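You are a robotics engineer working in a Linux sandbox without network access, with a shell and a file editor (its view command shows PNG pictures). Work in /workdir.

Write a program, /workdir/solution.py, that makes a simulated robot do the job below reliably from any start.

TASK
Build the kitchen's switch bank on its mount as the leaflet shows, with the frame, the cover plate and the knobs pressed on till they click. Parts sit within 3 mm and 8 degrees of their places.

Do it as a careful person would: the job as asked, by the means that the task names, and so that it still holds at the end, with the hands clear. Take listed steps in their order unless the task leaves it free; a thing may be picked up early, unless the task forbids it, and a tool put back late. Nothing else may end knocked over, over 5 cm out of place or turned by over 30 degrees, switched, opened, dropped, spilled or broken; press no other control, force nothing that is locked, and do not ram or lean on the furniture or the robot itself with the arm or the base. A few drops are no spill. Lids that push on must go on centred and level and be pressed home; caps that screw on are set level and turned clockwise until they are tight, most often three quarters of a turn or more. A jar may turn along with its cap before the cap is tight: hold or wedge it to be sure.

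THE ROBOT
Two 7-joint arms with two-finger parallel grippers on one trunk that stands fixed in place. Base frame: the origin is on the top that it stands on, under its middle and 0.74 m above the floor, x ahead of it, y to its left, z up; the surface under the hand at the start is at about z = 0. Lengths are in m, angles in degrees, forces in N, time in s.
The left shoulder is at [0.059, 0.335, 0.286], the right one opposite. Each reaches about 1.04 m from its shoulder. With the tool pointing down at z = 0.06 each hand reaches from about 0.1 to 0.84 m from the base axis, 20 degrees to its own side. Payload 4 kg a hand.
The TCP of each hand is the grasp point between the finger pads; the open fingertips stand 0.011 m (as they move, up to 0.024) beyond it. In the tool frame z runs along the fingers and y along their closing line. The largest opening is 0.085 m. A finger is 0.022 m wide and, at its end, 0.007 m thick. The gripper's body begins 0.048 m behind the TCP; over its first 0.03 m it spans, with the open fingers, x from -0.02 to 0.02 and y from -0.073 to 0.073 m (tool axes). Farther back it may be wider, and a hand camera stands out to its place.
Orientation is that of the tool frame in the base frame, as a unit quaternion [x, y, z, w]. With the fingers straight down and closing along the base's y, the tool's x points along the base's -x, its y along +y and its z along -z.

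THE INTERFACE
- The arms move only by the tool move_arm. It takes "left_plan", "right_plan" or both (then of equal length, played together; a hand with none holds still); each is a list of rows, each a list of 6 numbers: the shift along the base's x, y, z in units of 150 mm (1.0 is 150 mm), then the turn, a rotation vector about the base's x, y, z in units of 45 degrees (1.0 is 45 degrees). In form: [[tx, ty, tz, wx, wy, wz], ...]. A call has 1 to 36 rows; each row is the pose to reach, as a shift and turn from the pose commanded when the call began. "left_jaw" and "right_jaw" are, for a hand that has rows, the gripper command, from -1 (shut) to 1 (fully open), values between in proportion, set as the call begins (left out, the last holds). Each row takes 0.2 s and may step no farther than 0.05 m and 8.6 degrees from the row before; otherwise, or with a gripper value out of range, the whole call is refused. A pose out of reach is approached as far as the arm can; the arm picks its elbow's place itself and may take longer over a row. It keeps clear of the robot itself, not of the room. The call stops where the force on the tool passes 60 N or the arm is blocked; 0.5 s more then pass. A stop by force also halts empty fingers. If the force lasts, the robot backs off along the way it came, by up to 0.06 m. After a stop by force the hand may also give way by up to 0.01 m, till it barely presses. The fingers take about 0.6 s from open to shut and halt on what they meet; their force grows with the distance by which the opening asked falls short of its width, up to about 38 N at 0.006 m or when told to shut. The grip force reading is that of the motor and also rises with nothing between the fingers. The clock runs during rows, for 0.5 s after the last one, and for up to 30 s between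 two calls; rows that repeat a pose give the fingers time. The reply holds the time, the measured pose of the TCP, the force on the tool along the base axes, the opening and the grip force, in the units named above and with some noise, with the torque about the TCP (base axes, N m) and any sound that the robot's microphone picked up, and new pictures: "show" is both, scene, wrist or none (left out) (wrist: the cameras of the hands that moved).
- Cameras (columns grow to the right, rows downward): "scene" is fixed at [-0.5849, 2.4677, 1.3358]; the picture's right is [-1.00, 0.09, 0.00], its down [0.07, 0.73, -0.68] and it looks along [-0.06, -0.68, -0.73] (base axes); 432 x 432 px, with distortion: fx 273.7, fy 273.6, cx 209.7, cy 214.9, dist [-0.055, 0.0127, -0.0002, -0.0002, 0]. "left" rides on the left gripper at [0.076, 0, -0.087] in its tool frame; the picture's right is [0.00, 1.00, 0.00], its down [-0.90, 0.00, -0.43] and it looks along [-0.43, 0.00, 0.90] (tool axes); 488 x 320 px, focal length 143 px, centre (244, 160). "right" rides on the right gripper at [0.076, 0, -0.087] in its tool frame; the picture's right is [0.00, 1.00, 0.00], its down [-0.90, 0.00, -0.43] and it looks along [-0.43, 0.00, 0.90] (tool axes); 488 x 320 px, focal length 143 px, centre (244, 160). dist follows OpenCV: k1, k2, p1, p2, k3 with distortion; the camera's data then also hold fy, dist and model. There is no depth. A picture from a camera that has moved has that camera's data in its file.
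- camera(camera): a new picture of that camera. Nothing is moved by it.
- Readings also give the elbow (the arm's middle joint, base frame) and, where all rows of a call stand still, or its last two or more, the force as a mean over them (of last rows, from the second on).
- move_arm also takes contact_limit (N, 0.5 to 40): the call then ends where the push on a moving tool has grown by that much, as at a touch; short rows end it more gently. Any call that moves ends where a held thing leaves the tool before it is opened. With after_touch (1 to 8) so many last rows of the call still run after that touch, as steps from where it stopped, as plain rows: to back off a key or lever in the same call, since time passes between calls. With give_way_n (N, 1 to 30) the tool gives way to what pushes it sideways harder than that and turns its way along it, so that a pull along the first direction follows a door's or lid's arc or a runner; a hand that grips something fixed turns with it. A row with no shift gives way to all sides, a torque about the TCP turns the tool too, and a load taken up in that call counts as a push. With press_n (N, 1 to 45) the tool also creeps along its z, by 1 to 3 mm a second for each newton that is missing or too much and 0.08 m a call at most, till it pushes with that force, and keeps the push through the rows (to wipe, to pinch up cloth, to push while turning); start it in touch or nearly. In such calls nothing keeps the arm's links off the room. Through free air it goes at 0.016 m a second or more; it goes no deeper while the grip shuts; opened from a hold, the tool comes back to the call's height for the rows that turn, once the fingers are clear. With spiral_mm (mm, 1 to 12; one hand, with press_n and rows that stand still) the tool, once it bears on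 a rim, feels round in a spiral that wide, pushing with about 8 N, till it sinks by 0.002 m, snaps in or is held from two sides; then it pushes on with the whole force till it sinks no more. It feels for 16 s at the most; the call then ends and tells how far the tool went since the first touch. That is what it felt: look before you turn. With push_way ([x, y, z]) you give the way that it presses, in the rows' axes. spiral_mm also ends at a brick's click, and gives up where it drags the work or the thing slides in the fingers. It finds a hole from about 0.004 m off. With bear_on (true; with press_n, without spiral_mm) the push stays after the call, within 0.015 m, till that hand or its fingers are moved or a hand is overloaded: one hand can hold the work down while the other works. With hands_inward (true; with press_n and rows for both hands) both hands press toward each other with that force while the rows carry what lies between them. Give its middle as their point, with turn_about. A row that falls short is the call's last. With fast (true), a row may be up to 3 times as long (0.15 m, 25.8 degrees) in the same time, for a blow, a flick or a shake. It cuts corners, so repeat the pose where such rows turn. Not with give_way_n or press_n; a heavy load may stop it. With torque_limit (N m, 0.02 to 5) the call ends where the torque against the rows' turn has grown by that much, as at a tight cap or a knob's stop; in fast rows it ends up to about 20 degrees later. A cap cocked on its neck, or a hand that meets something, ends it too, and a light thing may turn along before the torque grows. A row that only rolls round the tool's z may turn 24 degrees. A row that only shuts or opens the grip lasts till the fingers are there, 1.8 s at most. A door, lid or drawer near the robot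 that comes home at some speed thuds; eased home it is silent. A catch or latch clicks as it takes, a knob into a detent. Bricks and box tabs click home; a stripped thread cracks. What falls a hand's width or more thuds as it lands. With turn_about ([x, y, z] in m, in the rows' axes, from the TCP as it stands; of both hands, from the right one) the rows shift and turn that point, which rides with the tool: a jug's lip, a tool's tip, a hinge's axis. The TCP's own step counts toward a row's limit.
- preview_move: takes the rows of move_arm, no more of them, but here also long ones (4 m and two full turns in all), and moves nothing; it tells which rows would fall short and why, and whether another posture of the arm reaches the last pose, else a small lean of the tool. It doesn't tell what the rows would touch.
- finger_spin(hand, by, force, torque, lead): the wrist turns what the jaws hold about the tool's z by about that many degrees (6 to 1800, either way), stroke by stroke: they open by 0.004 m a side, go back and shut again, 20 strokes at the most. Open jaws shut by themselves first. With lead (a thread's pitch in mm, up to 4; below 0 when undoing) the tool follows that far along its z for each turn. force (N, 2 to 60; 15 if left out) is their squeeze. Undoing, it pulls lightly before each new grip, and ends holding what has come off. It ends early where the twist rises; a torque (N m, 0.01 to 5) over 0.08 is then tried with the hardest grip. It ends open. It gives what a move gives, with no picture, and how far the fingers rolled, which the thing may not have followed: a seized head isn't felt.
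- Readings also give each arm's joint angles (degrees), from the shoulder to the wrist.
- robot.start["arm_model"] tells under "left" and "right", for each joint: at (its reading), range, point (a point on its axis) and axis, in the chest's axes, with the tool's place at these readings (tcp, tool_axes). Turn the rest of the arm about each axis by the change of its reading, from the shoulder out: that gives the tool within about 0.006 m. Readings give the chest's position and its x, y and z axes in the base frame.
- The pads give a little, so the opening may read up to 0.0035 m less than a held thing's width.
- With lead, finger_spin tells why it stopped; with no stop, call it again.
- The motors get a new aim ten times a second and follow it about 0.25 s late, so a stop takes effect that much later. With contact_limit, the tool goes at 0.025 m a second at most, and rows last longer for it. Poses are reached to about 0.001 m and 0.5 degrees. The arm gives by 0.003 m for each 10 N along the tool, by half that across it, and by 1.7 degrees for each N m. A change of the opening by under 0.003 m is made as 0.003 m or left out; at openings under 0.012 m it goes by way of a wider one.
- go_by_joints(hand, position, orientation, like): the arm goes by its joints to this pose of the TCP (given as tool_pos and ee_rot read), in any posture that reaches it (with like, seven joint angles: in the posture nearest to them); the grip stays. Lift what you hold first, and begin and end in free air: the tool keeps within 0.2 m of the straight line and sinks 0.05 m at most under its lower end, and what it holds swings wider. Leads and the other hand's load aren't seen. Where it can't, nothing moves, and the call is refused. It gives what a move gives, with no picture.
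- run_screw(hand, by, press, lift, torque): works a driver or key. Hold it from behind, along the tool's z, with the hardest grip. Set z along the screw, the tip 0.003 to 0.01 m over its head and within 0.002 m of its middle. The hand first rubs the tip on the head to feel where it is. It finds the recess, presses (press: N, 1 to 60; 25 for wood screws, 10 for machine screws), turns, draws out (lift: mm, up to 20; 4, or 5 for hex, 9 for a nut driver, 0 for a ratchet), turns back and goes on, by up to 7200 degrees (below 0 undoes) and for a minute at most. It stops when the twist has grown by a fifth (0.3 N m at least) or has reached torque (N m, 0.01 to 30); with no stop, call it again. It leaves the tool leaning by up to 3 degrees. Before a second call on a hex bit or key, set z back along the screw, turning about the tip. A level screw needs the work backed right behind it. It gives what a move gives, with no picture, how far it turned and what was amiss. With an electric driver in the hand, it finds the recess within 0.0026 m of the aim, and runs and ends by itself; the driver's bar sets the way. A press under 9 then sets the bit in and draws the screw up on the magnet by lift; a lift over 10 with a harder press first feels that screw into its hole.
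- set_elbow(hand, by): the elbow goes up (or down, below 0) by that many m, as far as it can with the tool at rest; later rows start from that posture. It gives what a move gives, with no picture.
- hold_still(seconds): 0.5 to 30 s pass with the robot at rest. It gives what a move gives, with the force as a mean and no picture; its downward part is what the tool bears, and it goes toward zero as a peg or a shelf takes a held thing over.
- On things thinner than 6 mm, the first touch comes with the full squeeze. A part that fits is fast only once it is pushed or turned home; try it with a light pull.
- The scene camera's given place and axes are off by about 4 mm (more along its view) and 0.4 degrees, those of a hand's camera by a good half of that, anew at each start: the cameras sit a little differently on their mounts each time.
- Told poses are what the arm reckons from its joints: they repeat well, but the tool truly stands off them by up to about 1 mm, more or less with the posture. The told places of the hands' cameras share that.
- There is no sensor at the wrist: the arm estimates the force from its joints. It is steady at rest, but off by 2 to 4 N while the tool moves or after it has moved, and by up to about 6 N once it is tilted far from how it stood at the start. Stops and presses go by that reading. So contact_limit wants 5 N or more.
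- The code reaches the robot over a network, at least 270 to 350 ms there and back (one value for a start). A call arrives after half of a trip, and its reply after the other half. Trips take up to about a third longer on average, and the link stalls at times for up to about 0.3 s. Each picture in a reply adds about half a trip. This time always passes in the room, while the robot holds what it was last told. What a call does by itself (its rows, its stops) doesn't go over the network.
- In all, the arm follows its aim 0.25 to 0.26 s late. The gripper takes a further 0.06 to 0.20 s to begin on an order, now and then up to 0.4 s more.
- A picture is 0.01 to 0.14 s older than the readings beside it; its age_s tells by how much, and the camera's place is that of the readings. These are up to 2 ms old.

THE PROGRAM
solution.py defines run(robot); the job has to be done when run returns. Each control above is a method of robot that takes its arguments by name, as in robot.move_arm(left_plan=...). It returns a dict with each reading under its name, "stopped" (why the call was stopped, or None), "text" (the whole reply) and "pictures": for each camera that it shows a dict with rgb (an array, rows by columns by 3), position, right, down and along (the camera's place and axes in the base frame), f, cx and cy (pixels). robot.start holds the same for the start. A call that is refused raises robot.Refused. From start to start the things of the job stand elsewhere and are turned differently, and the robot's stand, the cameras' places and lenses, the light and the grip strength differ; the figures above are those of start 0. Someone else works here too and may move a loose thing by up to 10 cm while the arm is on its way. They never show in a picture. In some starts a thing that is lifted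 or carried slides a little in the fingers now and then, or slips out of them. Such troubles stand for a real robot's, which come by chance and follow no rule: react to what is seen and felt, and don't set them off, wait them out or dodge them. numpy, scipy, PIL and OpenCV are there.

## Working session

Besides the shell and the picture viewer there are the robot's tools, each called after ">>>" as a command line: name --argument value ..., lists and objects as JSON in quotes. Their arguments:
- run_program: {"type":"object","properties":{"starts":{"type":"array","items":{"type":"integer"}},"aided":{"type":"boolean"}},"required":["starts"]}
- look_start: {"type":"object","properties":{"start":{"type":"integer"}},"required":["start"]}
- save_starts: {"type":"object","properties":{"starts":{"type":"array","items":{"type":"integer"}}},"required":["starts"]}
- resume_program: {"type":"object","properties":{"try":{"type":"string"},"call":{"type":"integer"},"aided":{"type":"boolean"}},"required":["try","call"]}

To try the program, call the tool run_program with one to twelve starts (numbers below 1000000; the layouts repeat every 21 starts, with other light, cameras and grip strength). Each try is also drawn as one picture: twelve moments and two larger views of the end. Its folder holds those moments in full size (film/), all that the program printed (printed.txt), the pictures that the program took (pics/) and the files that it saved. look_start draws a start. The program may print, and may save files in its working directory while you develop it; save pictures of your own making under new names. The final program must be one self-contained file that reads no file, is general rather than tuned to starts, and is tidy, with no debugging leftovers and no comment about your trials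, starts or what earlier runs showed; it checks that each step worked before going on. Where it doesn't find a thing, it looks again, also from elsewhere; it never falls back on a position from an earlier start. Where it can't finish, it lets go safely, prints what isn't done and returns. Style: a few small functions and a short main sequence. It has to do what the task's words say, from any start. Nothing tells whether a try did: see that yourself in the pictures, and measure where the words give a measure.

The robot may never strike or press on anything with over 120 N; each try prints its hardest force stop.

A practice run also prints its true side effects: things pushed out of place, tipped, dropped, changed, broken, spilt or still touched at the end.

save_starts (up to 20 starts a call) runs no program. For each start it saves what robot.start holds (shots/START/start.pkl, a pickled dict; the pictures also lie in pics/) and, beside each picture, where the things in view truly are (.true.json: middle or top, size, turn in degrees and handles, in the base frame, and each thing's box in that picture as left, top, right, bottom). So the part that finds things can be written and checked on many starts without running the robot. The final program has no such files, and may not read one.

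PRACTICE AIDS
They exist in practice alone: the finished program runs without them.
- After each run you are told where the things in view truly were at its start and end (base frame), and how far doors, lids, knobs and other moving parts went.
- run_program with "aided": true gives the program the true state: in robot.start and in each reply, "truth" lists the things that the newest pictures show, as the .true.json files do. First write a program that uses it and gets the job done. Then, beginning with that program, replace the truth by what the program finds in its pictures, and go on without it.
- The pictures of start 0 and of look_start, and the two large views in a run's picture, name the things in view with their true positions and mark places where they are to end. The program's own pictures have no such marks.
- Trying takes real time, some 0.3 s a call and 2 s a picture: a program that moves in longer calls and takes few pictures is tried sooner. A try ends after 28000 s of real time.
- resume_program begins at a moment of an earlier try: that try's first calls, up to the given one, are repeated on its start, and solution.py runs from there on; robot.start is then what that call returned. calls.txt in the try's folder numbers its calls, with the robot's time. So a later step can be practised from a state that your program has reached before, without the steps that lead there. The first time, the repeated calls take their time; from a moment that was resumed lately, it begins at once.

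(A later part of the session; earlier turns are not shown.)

>>> run_program --starts '[2,6,7,11,12,14]' --aided true

```text
start 2: the program ran to its end; ended at 4494 s after 1420 calls; force stops 1, the hardest at 73 N; side effects: none; picture: runs/015_start2/film.png
truly, at the start (base frame, m): dimmer module middle [0.297, 0.531, 0.022], turned -117.0 degrees; dimmer module middle [0.306, 0.392, 0.022], turned -83.0 degrees; dimmer module middle [0.508, 0.551, 0.022], turned -46.0 degrees; dimmer module middle [0.125, 0.25, 0.022], turned 0.0 degrees; white switch middle [0.192, 0.564, 0.019], turned -119.0 degrees; white switch middle [0.374, 0.483, 0.019], turned -46.0 degrees; red switch middle [0.306, 0.465, 0.019], turned -99.0 degrees; grid frame middle [0.306, 0.225, 0.004], turned -85.0 degrees; cover plate middle [0.404, 0.223, 0.01], turned -86.0 degrees; dimmer knob middle [0.285, 0.066, 0.007], turned 158.0 degrees; switch leaflet middle [0.573, 0.211, 0.133], turned -91.0 degrees; wing nut middle [0.335, -0.105, 0.01], turned -90.0 degrees; blue dentil mould middle [0.215, -0.093, 0.01], turned 0.0 degrees; wing nut middle [0.335, -0.175, 0.01], turned -90.0 degrees; pink bead mould middle [0.215, -0.173, 0.01], turned 0.0 degrees
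truly, at the end (base frame, m): orange indicator middle [0.178, 0.023, 0.019], turned 45.0 degrees; grid frame middle [0.237, 0.203, 0.044], turned -156.0 degrees; cover plate middle [0.404, 0.223, 0.01], turned -86.0 degrees; dimmer knob middle [0.084, 0.016, 0.007], turned 115.0 degrees; dimmer knob middle [0.285, 0.066, 0.007], turned 158.0 degrees; dimmer knob middle [0.06, 0.205, 0.007], turned 133.0 degrees; dimmer knob middle [0.101, 0.143, 0.007], turned -97.0 degrees; blue dentil mould middle [0.215, -0.093, 0.01], turned 0.0 degrees; wing nut middle [0.335, -0.105, 0.01], turned -90.0 degrees; pink bead mould middle [0.215, -0.173, 0.01], turned 0.0 degrees; wing nut middle [0.335, -0.175, 0.01], turned -90.0 degrees; long board middle [0.367, -0.365, 0.031], turned -90.0 degrees; long board middle [0.407, -0.365, 0.031], turned -90.0 degrees; long board middle [0.447, -0.365, 0.031], turned -90.0 degrees; mould leaflet middle [0.574, -0.365, 0.133], turned -90.0 degrees; clamp block middle [0.376, -0.545, 0.027], turned 0.0 degrees
dimmer: dropped for practice
white: dropped for practice
white: the arm was stopped on its way
white: it did not go onto its seat
white: it did not go onto its seat
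white: it did not go onto its seat
white: it did not go onto its seat
orange: it did not go onto its seat
orange: it did not go onto its seat
orange: it did not go onto its seat
orange: it did not go onto its seat
orange: it did not go onto its seat
orange: it did not go onto its seat
orange: it did not go onto its seat
orange: it did not go onto its seat
orange: it did not go onto its seat
orange: it did not go onto its seat
orange: it did not go onto its seat
orange: it did not go onto its seat
Not finished: the orange could not be fitted. Still to be fitted: orange, cover, knob, knob, knob, knob

start 6: the program ran to its end; ended at 2423 s after 597 calls; force stops 0; side effects: none; picture: runs/015_start6/film.png
truly, at the start (base frame, m): dimmer module middle [0.324, 0.789, 0.022], turned 90.0 degrees; dimmer module middle [0.436, 0.832, 0.022], turned 70.0 degrees; dimmer module middle [0.387, 0.699, 0.022], turned 139.0 degrees; dimmer module middle [0.325, 0.63, 0.022], turned -174.0 degrees; white switch middle [0.396, 0.753, 0.019], turned 86.0 degrees; white switch middle [0.189, 0.713, 0.019], turned 56.0 degrees; red switch middle [0.071, 0.598, 0.019], turned -138.0 degrees; orange indicator middle [0.462, 0.621, 0.019], turned 165.0 degrees; grid frame middle [0.386, 0.517, 0.004], turned -91.0 degrees; cover plate middle [0.464, 0.459, 0.01], turned -92.0 degrees; dimmer knob middle [0.163, 0.389, 0.007], turned -49.0 degrees; dimmer knob middle [0.308, 0.276, 0.007], turned -123.0 degrees; dimmer knob middle [0.269, 0.328, 0.007], turned -153.0 degrees; dimmer knob middle [0.147, 0.64, 0.007], turned -88.0 degrees; wing nut middle [0.385, 0.075, 0.01], turned -90.0 degrees; long board middle [0.417, -0.115, 0.031], turned -90.0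 degrees
truly, at the end (base frame, m): dimmer module middle [0.324, 0.789, 0.022], turned 90.0 degrees; dimmer module middle [0.436, 0.832, 0.022], turned 70.0 degrees; dimmer module middle [0.341, 0.639, 0.022], turned 164.0 degrees; white switch middle [0.396, 0.753, 0.019], turned 86.0 degrees; red switch middle [0.071, 0.598, 0.019], turned -138.0 degrees; orange indicator middle [0.462, 0.621, 0.019], turned 165.0 degrees; grid frame middle [0.344, 0.542, 0.03], turned -70.0 degrees; cover plate middle [0.464, 0.459, 0.01], turned -92.0 degrees; dimmer knob middle [0.163, 0.389, 0.007], turned -49.0 degrees; dimmer knob middle [0.308, 0.276, 0.007], turned -123.0 degrees; dimmer knob middle [0.147, 0.64, 0.007], turned -88.0 degrees; wing nut middle [0.385, 0.145, 0.01], turned -90.0 degrees; blue dentil mould middle [0.265, 0.157, 0.01], turned 0.0 degrees; wing nut middle [0.385, 0.075, 0.01], turned -90.0 degrees; switch leaflet middle [0.624, 0.54, 0.133], turned -90.0 degrees; pink bead mould middle [0.265, 0.077, 0.01], turned 0.0 degrees
frame: it slipped out of the fingers
frame: it can't be reached
frame: it can't be reached
frame: it can't be reached
frame: the fingers did not get hold of it
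frame: the fingers did not get hold of it
frame: it is no longer where it was
frame: it can't be reached
frame: it is no longer where it was
frame: it can't be reached
frame: it can't be reached
frame: it is no longer where it was
Not finished: the frame could not be fitted. Still to be fitted: frame, dimmer, dimmer, dimmer, dimmer, white, white, red, orange, cover, knob, knob, knob, knob

start 7: the program ran to its end; ended at 4613 s after 1447 calls; force stops 0; side effects: none; picture: runs/015_start7/film.png
truly, at the start (base frame, m): dimmer module middle [0.363, 0.683, 0.022], turned 61.0 degrees; dimmer module middle [0.177, 0.545, 0.022], turned 42.0 degrees; dimmer module middle [0.281, 0.649, 0.022], turned -43.0 degrees; dimmer module middle [0.45, 0.699, 0.022], turned -36.0 degrees; white switch middle [0.119, 0.606, 0.019], turned -44.0 degrees; white switch middle [0.389, 0.618, 0.019], turned -36.0 degrees; red switch middle [0.396, 0.739, 0.019], turned -80.0 degrees; orange indicator middle [0.053, 0.541, 0.019], turned 153.0 degrees; grid frame middle [0.349, 0.456, 0.004], turned -95.0 degrees; cover plate middle [0.448, 0.428, 0.01], turned -98.0 degrees; dimmer knob middle [0.142, 0.43, 0.007], turned -95.0 degrees; dimmer knob middle [0.151, 0.207, 0.007], turned -179.0 degrees; dimmer knob middle [0.284, 0.232, 0.007], turned 5.0 degrees; dimmer knob middle [0.403, 0.18, 0.007], turned -54.0 degrees; wing nut middle [0.385, 0.045, 0.01], turned -90.0 degrees; wing nut middle [0.385, -0.025, 0.01], turned -90.0 degrees
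truly, at the end (base frame, m): white switch middle [0.255, 0.401, 0.045], turned -91.0 degrees; white switch middle [0.255, 0.427, 0.045], turned -90.0 degrees; red switch middle [0.255, 0.375, 0.045], turned 90.0 degrees; orange indicator middle [0.255, 0.35, 0.045], turned 90.0 degrees; cover plate middle [0.255, 0.44, 0.05], turned -90.0 degrees; dimmer knob middle [0.03, 0.651, 0.01], turned -180.0 degrees; dimmer knob middle [0.256, 0.505, 0.069], turned 91.0 degrees; dimmer knob middle [0.256, 0.531, 0.069], turned 7.0 degrees; blue dentil mould middle [0.265, 0.057, 0.01], turned 0.0 degrees; wing nut middle [0.385, 0.045, 0.01], turned -90.0 degrees; pink bead mould middle [0.265, -0.023, 0.01], turned 0.0 degrees; clamp block middle [0.426, -0.395, 0.027], turned 0.0 degrees; clamp block middle [0.426, -0.457, 0.027], turned 0.0 degrees; end board middle [0.28, -0.404, 0.028], turned 0.0 degrees; end board middle [0.28, -0.446, 0.028], turned 0.0 degrees; wing nut middle [0.385, -0.025, 0.01], turned -90.0 degrees
dimmer: it slipped out of the fingers
white: dropped for practice
white: no clear way for the arm
red: dropped for practice
red: it is no longer where it was
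knob: dropped for practice
knob: the fingers did not get hold of it
knob: dropped for practice
knob: dropped for practice
knob: dropped for practice
knob: no clear way for the arm
knob: no clear way for the arm
knob: no clear way for the arm
knob: no clear way for the arm
knob: no clear way for the arm
knob: no clear way for the arm
knob: no clear way for the arm
knob: no clear way for the arm
knob: no clear way for the arm
Not finished: the knob could not be fitted. Still to be fitted: knob

start 11: the program ran to its end; ended at 4907 s after 1419 calls; force stops 0; side effects: none; picture: runs/015_start11/film.png
truly, at the start (base frame, m): dimmer module middle [0.168, 0.551, 0.022], turned 114.0 degrees; dimmer module middle [0.371, 0.499, 0.022], turned 58.0 degrees; dimmer module middle [0.318, 0.623, 0.022], turned 156.0 degrees; white switch middle [0.271, 0.52, 0.019], turned -105.0 degrees; white switch middle [0.11, 0.514, 0.019], turned 144.0 degrees; red switch middle [0.403, 0.58, 0.019], turned 126.0 degrees; orange indicator middle [0.45, 0.357, 0.019], turned -3.0 degrees; grid frame middle [0.321, 0.291, 0.004], turned 92.0 degrees; cover plate middle [0.397, 0.337, 0.01], turned -90.0 degrees; dimmer knob middle [0.235, 0.098, 0.007], turned -133.0 degrees; dimmer knob middle [0.271, 0.468, 0.007], turned 5.0 degrees; dimmer knob middle [0.375, 0.123, 0.007], turned 95.0 degrees; wing nut middle [0.335, -0.055, 0.01], turned -90.0 degrees; wing nut middle [0.335, -0.125, 0.01], turned -90.0 degrees; blue dentil mould middle [0.215, -0.043, 0.01], turned 0.0 degrees; pink bead mould middle [0.215, -0.123, 0.01], turned 0.0 degrees
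truly, at the end (base frame, m): cover plate middle [0.205, 0.34, 0.05], turned -90.0 degrees; dimmer knob middle [0.118, 0.148, 0.007], turned -90.0 degrees; dimmer knob middle [0.271, 0.468, 0.007], turned 5.0 degrees; switch leaflet middle [0.6, 0.335, 0.133], turned -89.0 degrees; wing nut middle [0.335, -0.055, 0.01], turned -90.0 degrees; wing nut middle [0.335, -0.125, 0.01], turned -90.0 degrees; blue dentil mould middle [0.215, -0.043, 0.01], turned 0.0 degrees; clamp block middle [0.376, -0.495, 0.027], turned 0.0 degrees; long board middle [0.367, -0.315, 0.031], turned -90.0 degrees; pink bead mould middle [0.215, -0.123, 0.01], turned 0.0 degrees; long board middle [0.407, -0.315, 0.031], turned -90.0 degrees; clamp block middle [0.376, -0.557, 0.027], turned 0.0 degrees; long board middle [0.447, -0.315, 0.031], turned -90.0 degrees; mould leaflet middle [0.574, -0.315, 0.133], turned -90.0 degrees; end board middle [0.23, -0.504, 0.028], turned 0.0 degrees; end board middle [0.23, -0.546, 0.028], turned 0.0 degrees
dimmer: dropped for practice
dimmer: it is no longer where it was
dimmer: dropped for practice
dimmer: dropped for practice
knob: it slipped out of the fingers
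knob: dropped for practice
knob: the fingers did not get hold of it
knob: the fingers did not get hold of it
knob: it is no longer where it was
knob: the fingers did not get hold of it
knob: the fingers did not get hold of it
knob: the fingers did not get hold of it
knob: the fingers did not get hold of it
knob: the fingers did not get hold of it
knob: the fingers did not get hold of it
knob: the fingers did not get hold of it
knob: it is no longer where it was
Not finished: the knob could not be fitted. Still to be fitted: knob, knob, knob

start 12: the program ran to its end; ended at 2825 s after 775 calls; force stops 0; side effects: none; picture: runs/015_start12/film.png
truly, at the start (base frame, m): dimmer module middle [0.123, 0.55, 0.022], turned -121.0 degrees; dimmer module middle [0.309, 0.772, 0.022], turned 108.0 degrees; dimmer module middle [0.479, 0.794, 0.022], turned 13.0 degrees; dimmer module middle [0.41, 0.796, 0.022], turned -30.0 degrees; white switch middle [0.371, 0.723, 0.019], turned -17.0 degrees; white switch middle [0.355, 0.83, 0.019], turned -119.0 degrees; red switch middle [0.421, 0.735, 0.019], turned -100.0 degrees; orange indicator middle [0.126, 0.801, 0.019], turned 96.0 degrees; grid frame middle [0.357, 0.496, 0.004], turned -93.0 degrees; cover plate middle [0.45, 0.482, 0.01], turned -84.0 degrees; dimmer knob middle [0.181, 0.223, 0.007], turned -107.0 degrees; dimmer knob middle [0.316, 0.334, 0.007], turned -162.0 degrees; dimmer knob middle [0.385, 0.308, 0.007], turned 11.0 degrees; dimmer knob middle [0.271, 0.271, 0.007], turned 128.0 degrees; wing nut middle [0.385, 0.075, 0.01], turned -90.0 degrees; wing nut middle [0.385, 0.145, 0.01], turned -90.0 degrees
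truly, at the end (base frame, m): dimmer module middle [0.369, 0.364, 0.018], turned 151.0 degrees; white switch middle [0.371, 0.723, 0.019], turned -17.0 degrees; white switch middle [0.355, 0.83, 0.019], turned -119.0 degrees; red switch middle [0.421, 0.735, 0.019], turned -100.0 degrees; grid frame middle [0.255, 0.54, 0.044], turned -90.0 degrees; cover plate middle [0.454, 0.482, 0.01], turned -86.0 degrees; dimmer knob middle [0.181, 0.223, 0.007], turned -107.0 degrees; dimmer knob middle [0.385, 0.308, 0.007], turned 11.0 degrees; dimmer knob middle [0.271, 0.271, 0.007], turned 128.0 degrees; switch leaflet middle [0.613, 0.488, 0.133], turned -89.0 degrees; clamp block middle [0.426, -0.357, 0.027], turned 0.0 degrees; end board middle [0.28, -0.346, 0.028], turned 0.0 degrees; clamp block middle [0.426, -0.295, 0.027], turned 0.0 degrees; end board middle [0.28, -0.304, 0.028], turned 0.0 degrees; wing nut middle [0.385, 0.145, 0.01], turned -90.0 degrees
dimmer: dropped for practice
dimmer: dropped for practice
dimmer: it is no longer where it was
dimmer: it is no longer where it was
dimmer: it can't be reached
Not finished: the dimmer could not be fitted. Still to be fitted: dimmer, dimmer, dimmer, white, white, red, orange, cover, knob, knob, knob, knob

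start 14: the program ran to its end; ended at 5243 s after 1634 calls; force stops 0; side effects: none; picture: runs/015_start14/film.png
truly, at the start (base frame, m): dimmer module middle [0.485, 0.451, 0.022], turned -20.0 degrees; dimmer module middle [0.096, 0.499, 0.022], turned 152.0 degrees; dimmer module middle [0.392, 0.601, 0.022], turned -93.0 degrees; dimmer module middle [0.235, 0.586, 0.022], turned 50.0 degrees; white switch middle [0.459, 0.52, 0.019], turned -16.0 degrees; orange indicator middle [0.425, 0.433, 0.019], turned -89.0 degrees; grid frame middle [0.344, 0.396, 0.004], turned -93.0 degrees; cover plate middle [0.452, 0.26, 0.01], turned 90.0 degrees; dimmer knob middle [0.344, 0.205, 0.007], turned 142.0 degrees; dimmer knob middle [0.253, 0.035, 0.007], turned 122.0 degrees; dimmer knob middle [0.328, 0.121, 0.007], turned -83.0 degrees; wing nut middle [0.385, -0.055, 0.01], turned -90.0 degrees; blue dentil mould middle [0.265, -0.043, 0.01], turned 0.0 degrees; wing nut middle [0.385, -0.125, 0.01], turned -90.0 degrees; switch leaflet middle [0.624, 0.34, 0.133], turned -90.0 degrees; pink bead mould middle [0.265, -0.123, 0.01], turned 0.0 degrees
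truly, at the end (base frame, m): white switch middle [0.255, 0.327, 0.045], turned -89.0 degrees; white switch middle [0.255, 0.301, 0.045], turned 89.0 degrees; red switch middle [0.254, 0.274, 0.045], turned 90.0 degrees; orange indicator middle [0.255, 0.249, 0.045], turned 90.0 degrees; cover plate middle [0.255, 0.34, 0.05], turned -90.0 degrees; dimmer knob middle [0.395, 0.263, 0.01], turned 151.0 degrees; dimmer knob middle [-0.043, 0.353, 0.007], turned 110.0 degrees; dimmer knob middle [0.255, 0.432, 0.069], turned -4.0 degrees; blue dentil mould middle [0.265, -0.043, 0.01], turned 0.0 degrees; wing nut middle [0.385, -0.055, 0.01], turned -90.0 degrees; pink bead mould middle [0.265, -0.123, 0.01], turned 0.0 degrees; clamp block middle [0.426, -0.495, 0.027], turned 0.0 degrees; end board middle [0.28, -0.504, 0.028], turned 0.0 degrees; long board middle [0.417, -0.315, 0.031], turned -90.0 degrees; long board middle [0.457, -0.315, 0.031], turned -90.0 degrees; clamp block middle [0.426, -0.557, 0.027], turned 0.0 degrees
dimmer: dropped for practice
red: dropped for practice
red: no clear way for the arm
red: no clear way for the arm
red: no clear way for the arm
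red: no clear way for the arm
red: no clear way for the arm
red: no clear way for the arm
red: no clear way for the arm
red: no clear way for the arm
red: no clear way for the arm
orange: dropped for practice
knob: dropped for practice
knob: it did not go onto its seat
knob: dropped for practice
knob: it slipped out of the fingers
knob: it can't be reached
knob: it can't be reached
knob: it can't be reached
knob: it can't be reached
knob: it can't be reached
knob: it can't be reached
knob: it can't be reached
knob: it can't be reached
knob: it can't be reached
knob: it can't be reached
knob: it can't be reached
knob: it can't be reached
Not finished: the knob could not be fitted. Still to be fitted: knob, knob
```

```bash
cd /workdir && ls && wc -l src/*.py dev.py && cat mk.sh && cat dev.py
```

```text
__pycache__
base.py
calls.py
dev.py
devfit.py
exp_build.py
exp_drop.py
exp_drop2.py
exp_look.py
exp_off.py
exp_survey.py
geo.py
k1.py
lib.py
m1.pk
m1.py
m2.py
mk.sh
mont.py
pics
pk.py
remarks.py
rep.py
runs
shots
solution.py
src
src_013
start0
t_col.py
t_det.py
t_diff.py
t_held.py
t_plan.py
t_plan2.py
t_top.py
t_up.py
truth.py
v
  247 src/1_shapes.py
  197 src/2_arm.py
  202 src/3_vision.py
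  158 src/4_find.py
  142 src/5_grasp.py
  137 src/6_bench.py
  244 src/7_work.py
   38 dev.py
 1365 total
#!/bin/sh
cd /workdir; cat src/*.py dev.py "$@" > solution.py; python -m py_compile solution.py

_run = run
def run(robot):
    import pickle, time, traceback, sys
    log = [('start', {}, robot.start)]
    class Spy:
        start = robot.start
        Refused = robot.Refused
        def __getattr__(s, name):
            def call(**kw):
                try:
                    r = getattr(robot, name)(**kw)
                except robot.Refused as e:
                    log.append((name, kw, {'refused': str(e)})); D('REFUSED', name, e); raise
                log.append((name, kw, r)); _N[0] += 1
                return r
            return call
    t0 = time.time()
    try:
        _run(Spy())
    finally:
        pickle.dump(log, open('log.pkl', 'wb'))
        D('real time', round(time.time() - t0))
        open('dev.txt', 'w').write('\n'.join(_L) + '\n')
_L = []; _N = [0]
def D(*a):
    with np.printoptions(precision=2, suppress=True, linewidth=200):
        _L.append('[%d] ' % _N[0] + ' '.join(str(round(x, 4)) if isinstance(x, float) else str(x) for x in a))
SPIRAL = {}
def OFF(goal): return np.eye(4)
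_KIND={'dimmer module':'dimmer','white switch':'white','red switch':'red','orange indicator':'orange','grid frame':'frame','cover plate':'cover','dimmer knob':'knob'}
def six(T): return np.r_[T[:3,3]*1e3, turn_of(T).as_rotvec(degrees=True)]
def say(hand, what, tool=None):
    r=hand.reply
    D(what, 'tcp', np.array(r['left_tool_pos'])*1e3, 'F', r['left_ft_force'], 'w', r['left_grip_width'], '' if tool is None else 'off %s' % np.round((hand.at[:3,3]-tool[:3,3])*1e3,1), (r['stopped'] or '')[:160].replace('stopped in row','row').replace('the force on the tool changed by as much as','F'), r.get('heard',''))
def truth(hand, thing):
    return [(u['centre'],u['yaw'],u['tilt']) for u in hand.reply.get('truth',[]) if u['name'] in _KIND and norm(np.array(u['centre'][:2])-thing.footing[:2,3])<.013] or ''
def HOOK(bench, carry): pass
```

```bash
cd /workdir && cat src/1_shapes.py src/2_*.py
```

```text
"""Build the kitchen's switch bank: frame, modules, cover plate and knobs, with the left hand and its camera.

Poses are 4 x 4 matrices in the base frame; lengths are in m unless a name or a docstring says mm.
"""
from contextlib import suppress
from dataclasses import dataclass, replace
from functools import lru_cache
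from itertools import islice, product

import cv2
import numpy as np
from numpy.linalg import inv, norm
from scipy import ndimage
from scipy.optimize import least_squares
from scipy.spatial.transform import Rotation as Rot

MM = 1e-3
PITCH = 26 * MM


class Trouble(Exception):
    """A step did not work."""


# ---------------------------------------------------------------- poses and shapes

def pose(xyz=(0, 0, 0), yaw=0.0, pitch=0.0, roll=0.0):
    return rigid(xyz, Rot.from_euler("ZYX", [yaw, pitch, roll], degrees=True))


def rigid(xyz, rot):
    out = np.tile(np.eye(4), np.shape(xyz)[:-1] + (1, 1))
    out[..., :3, :3], out[..., :3, 3] = rot.as_matrix(), xyz
    return out


def twist(six):
    return rigid(six[:3], Rot.from_rotvec(six[3:]))


def turn_of(at):
    return Rot.from_matrix(at[..., :3, :3])


def yaw_of(at):
    return np.degrees(np.arctan2(at[1, 0], at[0, 0]))


def moved(at, points):
    return points @ np.swapaxes(at[..., :3, :3], -1, -2) + at[..., None, :3, 3]


def raised(at, by):
    return pose((0, 0, by)) @ at


def apart(a, b):
    return norm(a[:3, 3] - b[:3, 3])


@dataclass
class Box:
    """A box with its edges rounded by a radius."""
    at: np.ndarray
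    half: np.ndarray
    radius: float = 0.0

    def put(self, at):
        return Box(at @ self.at, self.half, self.radius)

    def local(self, points):
        return (points - self.at[:3, 3]) @ self.at[:3, :3]

    def distance(self, points):
        d = np.abs(self.local(points)) - self.half
        return norm(np.maximum(d, 0), axis=-1) + np.minimum(d.max(-1), 0) - self.radius

    def hides(self, points, eye, margin):
        start = self.local(points)
        ray = self.local(eye) - start + 1e-12
        half = self.half + self.radius + margin
        a, b = (-half - start) / ray, (half - start) / ray
        return np.minimum(np.maximum(a, b).min(-1), 1) > np.maximum(np.minimum(a, b).max(-1), 0)

    def skin(self, step):
        ticks = [np.linspace(-h, h, int(np.ceil(2 * h / step)) + 1) for h in self.half]
        grid = np.array(list(product(*ticks)))
        points = moved(self.at, grid[(np.abs(grid) >= self.half - 1e-9).any(1)])
        return np.c_[points, np.full(len(points), self.radius)]


def block(wide, long, low, high, x=0, y=0, radius=0):
    """A box from sizes in mm."""
    return Box(pose(np.array([x, y, (low + high) / 2]) * MM), np.array([wide, long, high - low]) * MM / 2, radius * MM)


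def edge(a, b, face1, face2, smooth=False):
    """Samples of an edge given in mm: point, direction, the normals of its two faces, and if it shows only as a silhouette."""
    a, b = np.array(a, float), np.array(b, float)
    length = norm(b - a)
    count = max(1, round(length / (2.5 if length < 60 else 4)))
    points = a + (np.arange(count)[:, None] + 0.5) / count * (b - a)
    return np.c_[points * MM, np.tile([*(b - a) / length, *face1, *face2, smooth], (count, 1))]


def oblong(wide, long, x=0, y=0):
    return np.array([(-1, -1), (1, -1), (1, 1), (-1, 1)]) * (wide / 2, long / 2) + (x, y)


def ring(radius, x=0, y=0):
    angle = np.linspace(0, 2 * np.pi, 24 if radius > 5 else 10, endpoint=False)
    return radius / np.cos(np.pi / len(angle)) * np.c_[np.cos(angle), np.sin(angle)] + (x, y)


def mark(outline, z):
    """The edges of a figure on a face that looks up."""
    return np.vstack([edge((*a, z), (*b, z), (0, 0, 1), (0, 0, 1)) for a, b in zip(outline, np.roll(outline, -1, 0))])


def prism(outline, low, high):
    following = np.roll(outline, -1, 0)
    sides = [(b[1] - a[1], a[0] - b[0], 0) / norm(b - a) for a, b in zip(outline, following)]
    edges = []
    for i, (a, b) in enumerate(zip(outline, following)):
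        edges += [edge((*a, high), (*b, high), sides[i], (0, 0, 1)), edge((*a, low), (*b, low), sides[i], (0, 0, -1)),
                  edge((*a, low), (*a, high), sides[i], sides[i - 1], len(outline) > 4)]
    return np.vstack(edges)


@dataclass
class Shape:
    """What a kind of thing looks like, with its origin under its middle and its length along y."""
    edges: np.ndarray
    boxes: list


def make_shapes():
    slots = (np.arange(8) - 3.5) * PITCH / MM
    module = [prism(oblong(21.6, 27.6), 1, 23), prism(oblong(23.6, 31.6), 22.5, 31)]
    module_boxes = [block(21.6, 27.6, 0, 23), block(24, 32, 23, 31)]
    knob_boxes = [block(19.4, 8, 0, 13.5), block(8, 19.4, 0, 13.5), block(14.8, 14.8, 0, 13.5)]
    switch = Shape(np.vstack(module + [mark(oblong(18, 24), 32), mark(oblong(16, 22), 38)]), module_boxes + [block(16, 22, 31, 37.5)])
    return {
        "mount": Shape(np.vstack([mark(oblong(104, 292), 40), mark(oblong(38, 214), 40),
                                  edge((-52, 132, 40), (52, 132, 40), (0, 0, 1), (0, 0, 1))]
                                 + [mark(ring(3.2, x, y), 40) for x in (-41, 41) for y in (-134, 122)]),
                       [block(104, 292, 0, 40), block(14, 24, 8, 26, y=156), block(4, 4, 40, 50, y=114), block(4, 4, 40, 50, y=-114)]),
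        "frame": Shape(np.vstack([mark(oblong(48, 244), 8)] + [mark(oblong(29, 23, y=y), 8) for y in slots]
                                 + [mark(ring(3.4, y=y), 8) for y in (-114, 114)]),
                       [block(9.5, 244, 0, 8, x=x) for x in (-19.25, 19.25)] + [block(48, 19.5, 0, 8, y=y) for y in (-112.25, 112.25)]),
        "cover": Shape(np.vstack([prism(oblong(57, 253), 0, 21)] + [mark(oblong(25.3, 19.4, y=y), 21) for y in slots[:4]]
                                 + [mark(ring(3.8, y=y), 21) for y in slots[4:]]), [block(57, 253, 0, 21)]),
        "leaflet": Shape(np.vstack([edge((0, -210, 1), (0, 210, 1), (0, 0, 1), (0, 0, 1))]
                                   + [edge((0, y, 0), (87, y, 120), (0, 0, 1), (0, 0, 1)) for y in (-210, 210)]),
                         [block(long, 420, -100, 0, x=330 - long / 2, radius=radius).put(pose(pitch=-54)) for long, radius in ((330, 0), (210, 20))]),
        "dimmer": Shape(np.vstack(module + [prism(ring(2.8), 31, 42)]), module_boxes + [block(4.4, 4.4, 31, 44)]),
        "white": switch, "red": switch, "orange": switch,
        "knob": Shape(mark(ring(10.2), 13.5), knob_boxes),
        "toppled knob": Shape(prism(ring(10.2), 0, 13.5), knob_boxes),
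        "lump": Shape(np.zeros((0, 13)), [block(42, 18, 0, 14), block(18, 42, 0, 14), block(32, 32, 0, 14)]),
    }


SHAPES = make_shapes()
MODULES = ("dimmer", "white", "red", "orange")
RESTS = {"upright": {}, "flat": {"pitch": 87}, "edgeways": {"roll": 84}, "head down": {"roll": 180}}


@dataclass(eq=False)
class Thing:
    """A thing, its pose and the way it rests; a lump is a dropped part whose pose isn't made out."""
    kind: str
    at: np.ndarray
    rest: str = "upright"

    def put(self, at):
        return replace(self, at=at @ self.at)

    @property
    def shape(self):
        return SHAPES["toppled knob" if self.kind == "knob" and self.upset else self.kind]

    @property
    def boxes(self):
        return [box.put(self.at) for box in self.shape.boxes]

    @property
    def corners(self):
        return np.vstack([box.skin(1)[:, :3] for box in self.boxes])

    @property
    def upset(self):
        return self.rest != "upright" or self.kind == "lump"

    @property
    def footing(self):
        """The level pose under its middle."""
        return self.at @ inv(resting(self.kind, self.rest).at)


@lru_cache
def resting(kind, rest):
    """A part as it rests on the table with its middle over the origin."""
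    thing = Thing(kind, pose(**RESTS[rest]), rest)
    low, high = thing.corners.min(0), thing.corners.max(0)
    return thing.put(pose(-np.r_[(low + high)[:2] / 2, low[2]]))


def boxes_of(things):
    return [box for thing in things for box in thing.boxes]


def fingertip(opening):
    """How far the fingertips stand beyond the TCP."""
    return np.sqrt(0.0575 ** 2 - (opening / 2 - 0.0057) ** 2) - 0.033


def hand_boxes(opening):
    """The fingers with their links, the palm, the camera and the wrist, in the tool frame."""
    def link(a, b, wide):
        (y, z), (dy, dz) = np.add(a, b) / 2, np.subtract(b, a)
        return Box(pose((0, y * MM, z * MM), roll=np.degrees(np.arctan2(dz, dy))), np.array([wide / 2, np.hypot(dy, dz) / 2 + 4, 6]) * MM)

    h, tip = opening / 2 / MM, fingertip(opening) / MM
    inner, outer = (h + 7.5, tip - 45), (h + 25.5, tip - 51)
    finger = [block(22, 7.5, tip - 38, tip, y=h + 3.75), block(16, 6, tip - 40, tip - 7, y=h + 10.5),
              link(inner, outer, 27), link((13, -77), inner, 37), link(outer, (61, -62 - h * 0.6), 22)]
    return finger + [box.put(pose(yaw=180)) for box in finger] + [
        block(30, 70, -105, -51), block(22, 32, -126, -87, x=-46), block(32, 34, -118, -85, x=81),
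        block(42, 92, -166, -134, x=56), block(0, 0, -200, -125, radius=39), block(0, 0, -315, -200, radius=48)]


@lru_cache
def hand_points(opening_mm):
    return np.vstack([box.skin(0.012 if box.half.min() < 0.01 else 0.02) for box in hand_boxes(opening_mm * MM)])


def clearance(tools, points, obstacles):
    """For each pose of the tool, the least gap between its points (x, y, z, radius) and the obstacles."""
    world = moved(np.asarray(tools), points[:, :3])
    low, high = world.min((0, 1)) - 0.1, world.max((0, 1)) + 0.1
    gap = np.full(len(world), 0.05)
    for box in obstacles:
        if (np.abs(box.at[:3, 3] - (low + high) / 2) < (high - low) / 2 + np.abs(box.at[:3, :3]) @ box.half).all():
            gap = np.minimum(gap, (box.distance(world) - points[:, 3]).min(1))
    return gap


# ---------------------------------------------------------------- the left arm

SHOULDER = np.array([0.06, 0.33, 0.286])
UPPER_ARM, FOREARM, WRIST = 0.4208, 0.3143, 0.3096
JOINT_END = np.array([175, 126, 175, 145, 175, 117, 175])
ROBOT_BOXES = [block(0, 0, 0, 230, 60, 330, 48), block(0, 0, 230, 300, 60, 330, 66), block(0, 0, 0, 30, radius=51),
               block(154, 66, 65, 122), block(0, 0, 0, 1000, radius=30)]
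TABLE = block(3000, 3000, -100, 0)
THINNEST = 10 * MM


def tool_pose(xyz, yaw, lean):
    """Fingers down, closing on a level line; the wrist leans toward yaw, which tips the camera over the work."""
    return pose(xyz, yaw, 180 + lean)


def forward(joints):
    q = np.atleast_2d(joints) * [-1, 1, 1, 1, 1, 1, 1] + [0, 0, 0, 0, 0, 0, 180]
    upper = Rot.from_euler("ZYZ", q[:, :3], degrees=True)
    lower = upper * Rot.from_euler("y", q[:, 3:4], degrees=True)
    tool = lower * Rot.from_euler("ZYZ", q[:, 4:], degrees=True)
    return rigid(SHOULDER + upper.apply([0, 0, UPPER_ARM]) + lower.apply([0, 0, FOREARM]) + tool.apply([0, 0, WRIST]), tool)


def wrist_of(tool):
    return tool[:3, 3] - WRIST * tool[:3, 2] - SHOULDER


def in_reach(tool):
    return 0.251 < norm(wrist_of(tool)) < 0.715


def postures(tool):
    """Joint angles with the elbow up that reach this pose, and how awkward each set is."""
    if not in_reach(tool):
        return np.zeros((0, 7)), np.zeros(0)
    wrist = wrist_of(tool)
    span = norm(wrist)
    elbow = np.arccos((span ** 2 - UPPER_ARM ** 2 - FOREARM ** 2) / (2 * UPPER_ARM * FOREARM))
    rise = np.arccos((span ** 2 + UPPER_ARM ** 2 - FOREARM ** 2) / (2 * UPPER_ARM * span))
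    swivel = np.radians(np.arange(-50, 51, 10))
    upper = (Rot.from_rotvec(swivel[:, None] * wrist / span)
             * Rot.from_euler("ZY", [np.arctan2(wrist[1], wrist[0]), np.arccos(wrist[2] / span) - rise + 1e-5]))
    hand = (upper * Rot.from_euler("y", elbow)).inv() * turn_of(tool) * Rot.from_euler("z", np.pi)
    q = np.degrees(np.c_[upper.as_euler("ZYZ") * [-1, 1, 1], np.full(len(swivel), elbow), hand.as_euler("ZYZ")])
    room = np.delete(JOINT_END - np.abs(q), 3, 1)
    fold = (span - 0.2433) / MM - 10 * np.sin(np.radians(q[:, 2]))
    cramped = np.c_[35 - room, 28 - q[:, 5], 4 * (9 - fold)].clip(0)
    behind_mast = max(0, -90 - np.degrees(np.arctan2(wrist[1], wrist[0])))
    cost = (swivel / 0.7) ** 2 + (cramped ** 2).sum(1) / 150 + (behind_mast / 15) ** 2
    usable = (room.min(1) > 8) & (fold > 2)
    return q[usable], cost[usable]


def posture_for(tool, near, weight=1 / 60):
    """The best posture for this pose, coming from the posture near, and its cost."""
    q, cost = postures(tool)
    if not len(q):
        return None, np.inf
    cost = cost + weight * norm(q - near, axis=1)
    return q[cost.argmin()], cost.min()


def joint_line(a, b):
    return forward(np.linspace(a, b, int(np.abs(b - a).max() / 3) + 3))


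def legs(a, b):
    """Split a move by the joints till each piece is short and stays near the straight line."""
    path = joint_line(a, b)[:, :3, 3]
    off = path - np.linspace(path[0], path[-1], len(path))
    if norm(off, axis=1).max() < 0.12 and path[:, 2].min() > path[[0, -1], 2].min() - 0.03 and np.abs(b - a).max() < 160:
        return [b]
    return legs(a, (a + b) / 2) + legs((a + b) / 2, b)


class Hand:
    """The left hand: where it is, where it was told to be, and what it holds."""

    def __init__(self, robot):
        self.robot = robot
        self.load = None
        self.clicks = 0
        self.camera_error = np.zeros(6)
        self.note(robot.start)
        self.aim = self.at

    def note(self, reply):
        self.reply = reply
        self.at = rigid(reply["left_tool_pos"], Rot.from_quat(reply["left_ee_rot"]))
        self.joints = np.array(reply["left_joint angles"])
        self.opening = reply["left_grip_width"]
        self.clicks += "snap" in str(reply.get("heard"))

    def move(self, *targets, opening=None, step=0.03, rest=0, **options):
        """Go straight through these poses; tells whether the move ran to its end."""
        rows, last = [], np.zeros(6)
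        for target in targets:
            row = np.r_[target[:3, 3] - self.aim[:3, 3], (turn_of(target) * turn_of(self.aim).inv()).as_rotvec(degrees=True)]
            count = int(max(norm((row - last)[:3]) / step, norm((row - last)[3:]) / 7)) + 1
            rows += np.linspace(last, row, count + 1)[1:].tolist()
            last = row
        rows = np.array(rows + rows[-1:] * rest) / [0.15, 0.15, 0.15, 45, 45, 45]
        if opening is not None:
            options["left_jaw"] = float(np.clip(opening / 0.0425 - 1, -1, 1))
        self.note(self.robot.move_arm(left_plan=rows.tolist(), **options))
        done = not self.reply["stopped"] and "out of reach" not in self.reply["text"]
        self.aim = targets[-1] if done and "press_n" not in options else self.at
        return done

    def lower(self, *targets, limit):
        """Come down through these poses till the hand touches something; a stop counts when it repeats."""
        while not self.move(*targets, contact_limit=limit):
            stop = self.at
            self.move(targets[-1], contact_limit=limit)
            if apart(self.at, stop) < 1.5 * MM:
                return

    def grip(self, opening):
        self.move(self.aim, opening=opening, rest=3)

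    def points(self):
        held = [box.skin(0.015) for box in self.load.boxes] if self.load else []
        return np.vstack([hand_points(round(self.opening / MM))] + held)

    def routes(self, goal, obstacles):
        """Ways by the joints to the posture goal that keep clear of the obstacles: chains grow from both ends till they meet."""
        points = self.points()
        gap = min(0.015, clearance(forward([self.joints, goal]), points, obstacles).min() - 0.003)

        def clear(a, b):
            path = joint_line(a, b)
            return all(clearance(part, points, obstacles).min() > gap for part in (path[len(path) // 2:][:1], path))

        def tightened(chain):
            if len(chain) < 2:
                return []
            reach = next(i for i in range(len(chain) - 1, 0, -1) if i == 1 or clear(chain[0], chain[i]))
            return legs(chain[0], chain[reach]) + tightened(chain[reach:])

        if clear(self.joints, goal):
            yield legs(self.joints, goal)
        chains, dice = ([[self.joints]], [[goal]]), np.random.default_rng(0)
        for count in range(1500):
            own, other = chains[count % 2], chains[1 - count % 2]
            chain, stray = own[dice.integers(len(own))], min(1, 0.1 + count / 80)
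            at = forward(chain[-1])[0]
            shift, turn = dice.normal((0, 0, 0.02), stray * np.array([0.08, 0.08, 0.04])), dice.normal(0, stray * np.array([6, 6, 30]))
            via = posture_for(rigid(at[:3, 3] + shift, Rot.from_rotvec(turn, degrees=True) * turn_of(at)), chain[-1], 1 / 5)[0]
            if via is not None and clear(chain[-1], via):
                own.append(chain + [via])
                nearest = min(other, key=lambda far: norm(far[-1] - via))
                if clear(via, nearest[-1]):
                    yield tightened((own[-1] + nearest[::-1])[::-1 if count % 2 else 1])

    def travel(self, target, obstacles, goal=None):
        """Go to a pose in free air by the joints."""
        goal = posture_for(target, self.joints)[0] if goal is None else goal
        for _ in range(3 if goal is not None else 0):
            for route in islice(self.routes(goal, obstacles), 6):
                start = self.joints
                try:
                    for q, at in zip(route, [*forward(route)[:-1], target]):
                        self.go_by_joints(at, q)
                    return
                except self.robot.Refused:
                    if start is not self.joints:
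                        break
            else:
                break
        raise Trouble("no clear way for the arm")

    def go_by_joints(self, at, q):
        self.note(self.robot.go_by_joints(hand="left", position=at[:3, 3].tolist(),
                                          orientation=turn_of(at).as_quat().tolist(), like=q.tolist()))
        self.aim = self.at if self.reply["stopped"] else at
        if self.reply["stopped"]:
            self.move(raised(self.at, 0.03))
            self.check_load()
            raise Trouble("the arm was stopped on its way")

    def check_load(self):
        if self.load and self.opening < THINNEST:
            self.load = None
            raise Trouble("it slipped out of the fingers")

    def look(self, earlier=None):
        self.move(self.aim, show="wrist")
        return View(self, earlier)


def park_right_arm(robot):
    start = np.array(robot.start["right_tool_pos"])
    rows = np.vstack([np.linspace(start, [start[0], start[1], 0.38], 6), np.linspace([start[0], start[1], 0.38], [0.36, -0.42, 0.38], 16)])
    robot.move_arm(right_plan=np.c_[(rows - start) / 0.15, np.zeros((len(rows), 3))].tolist())
```

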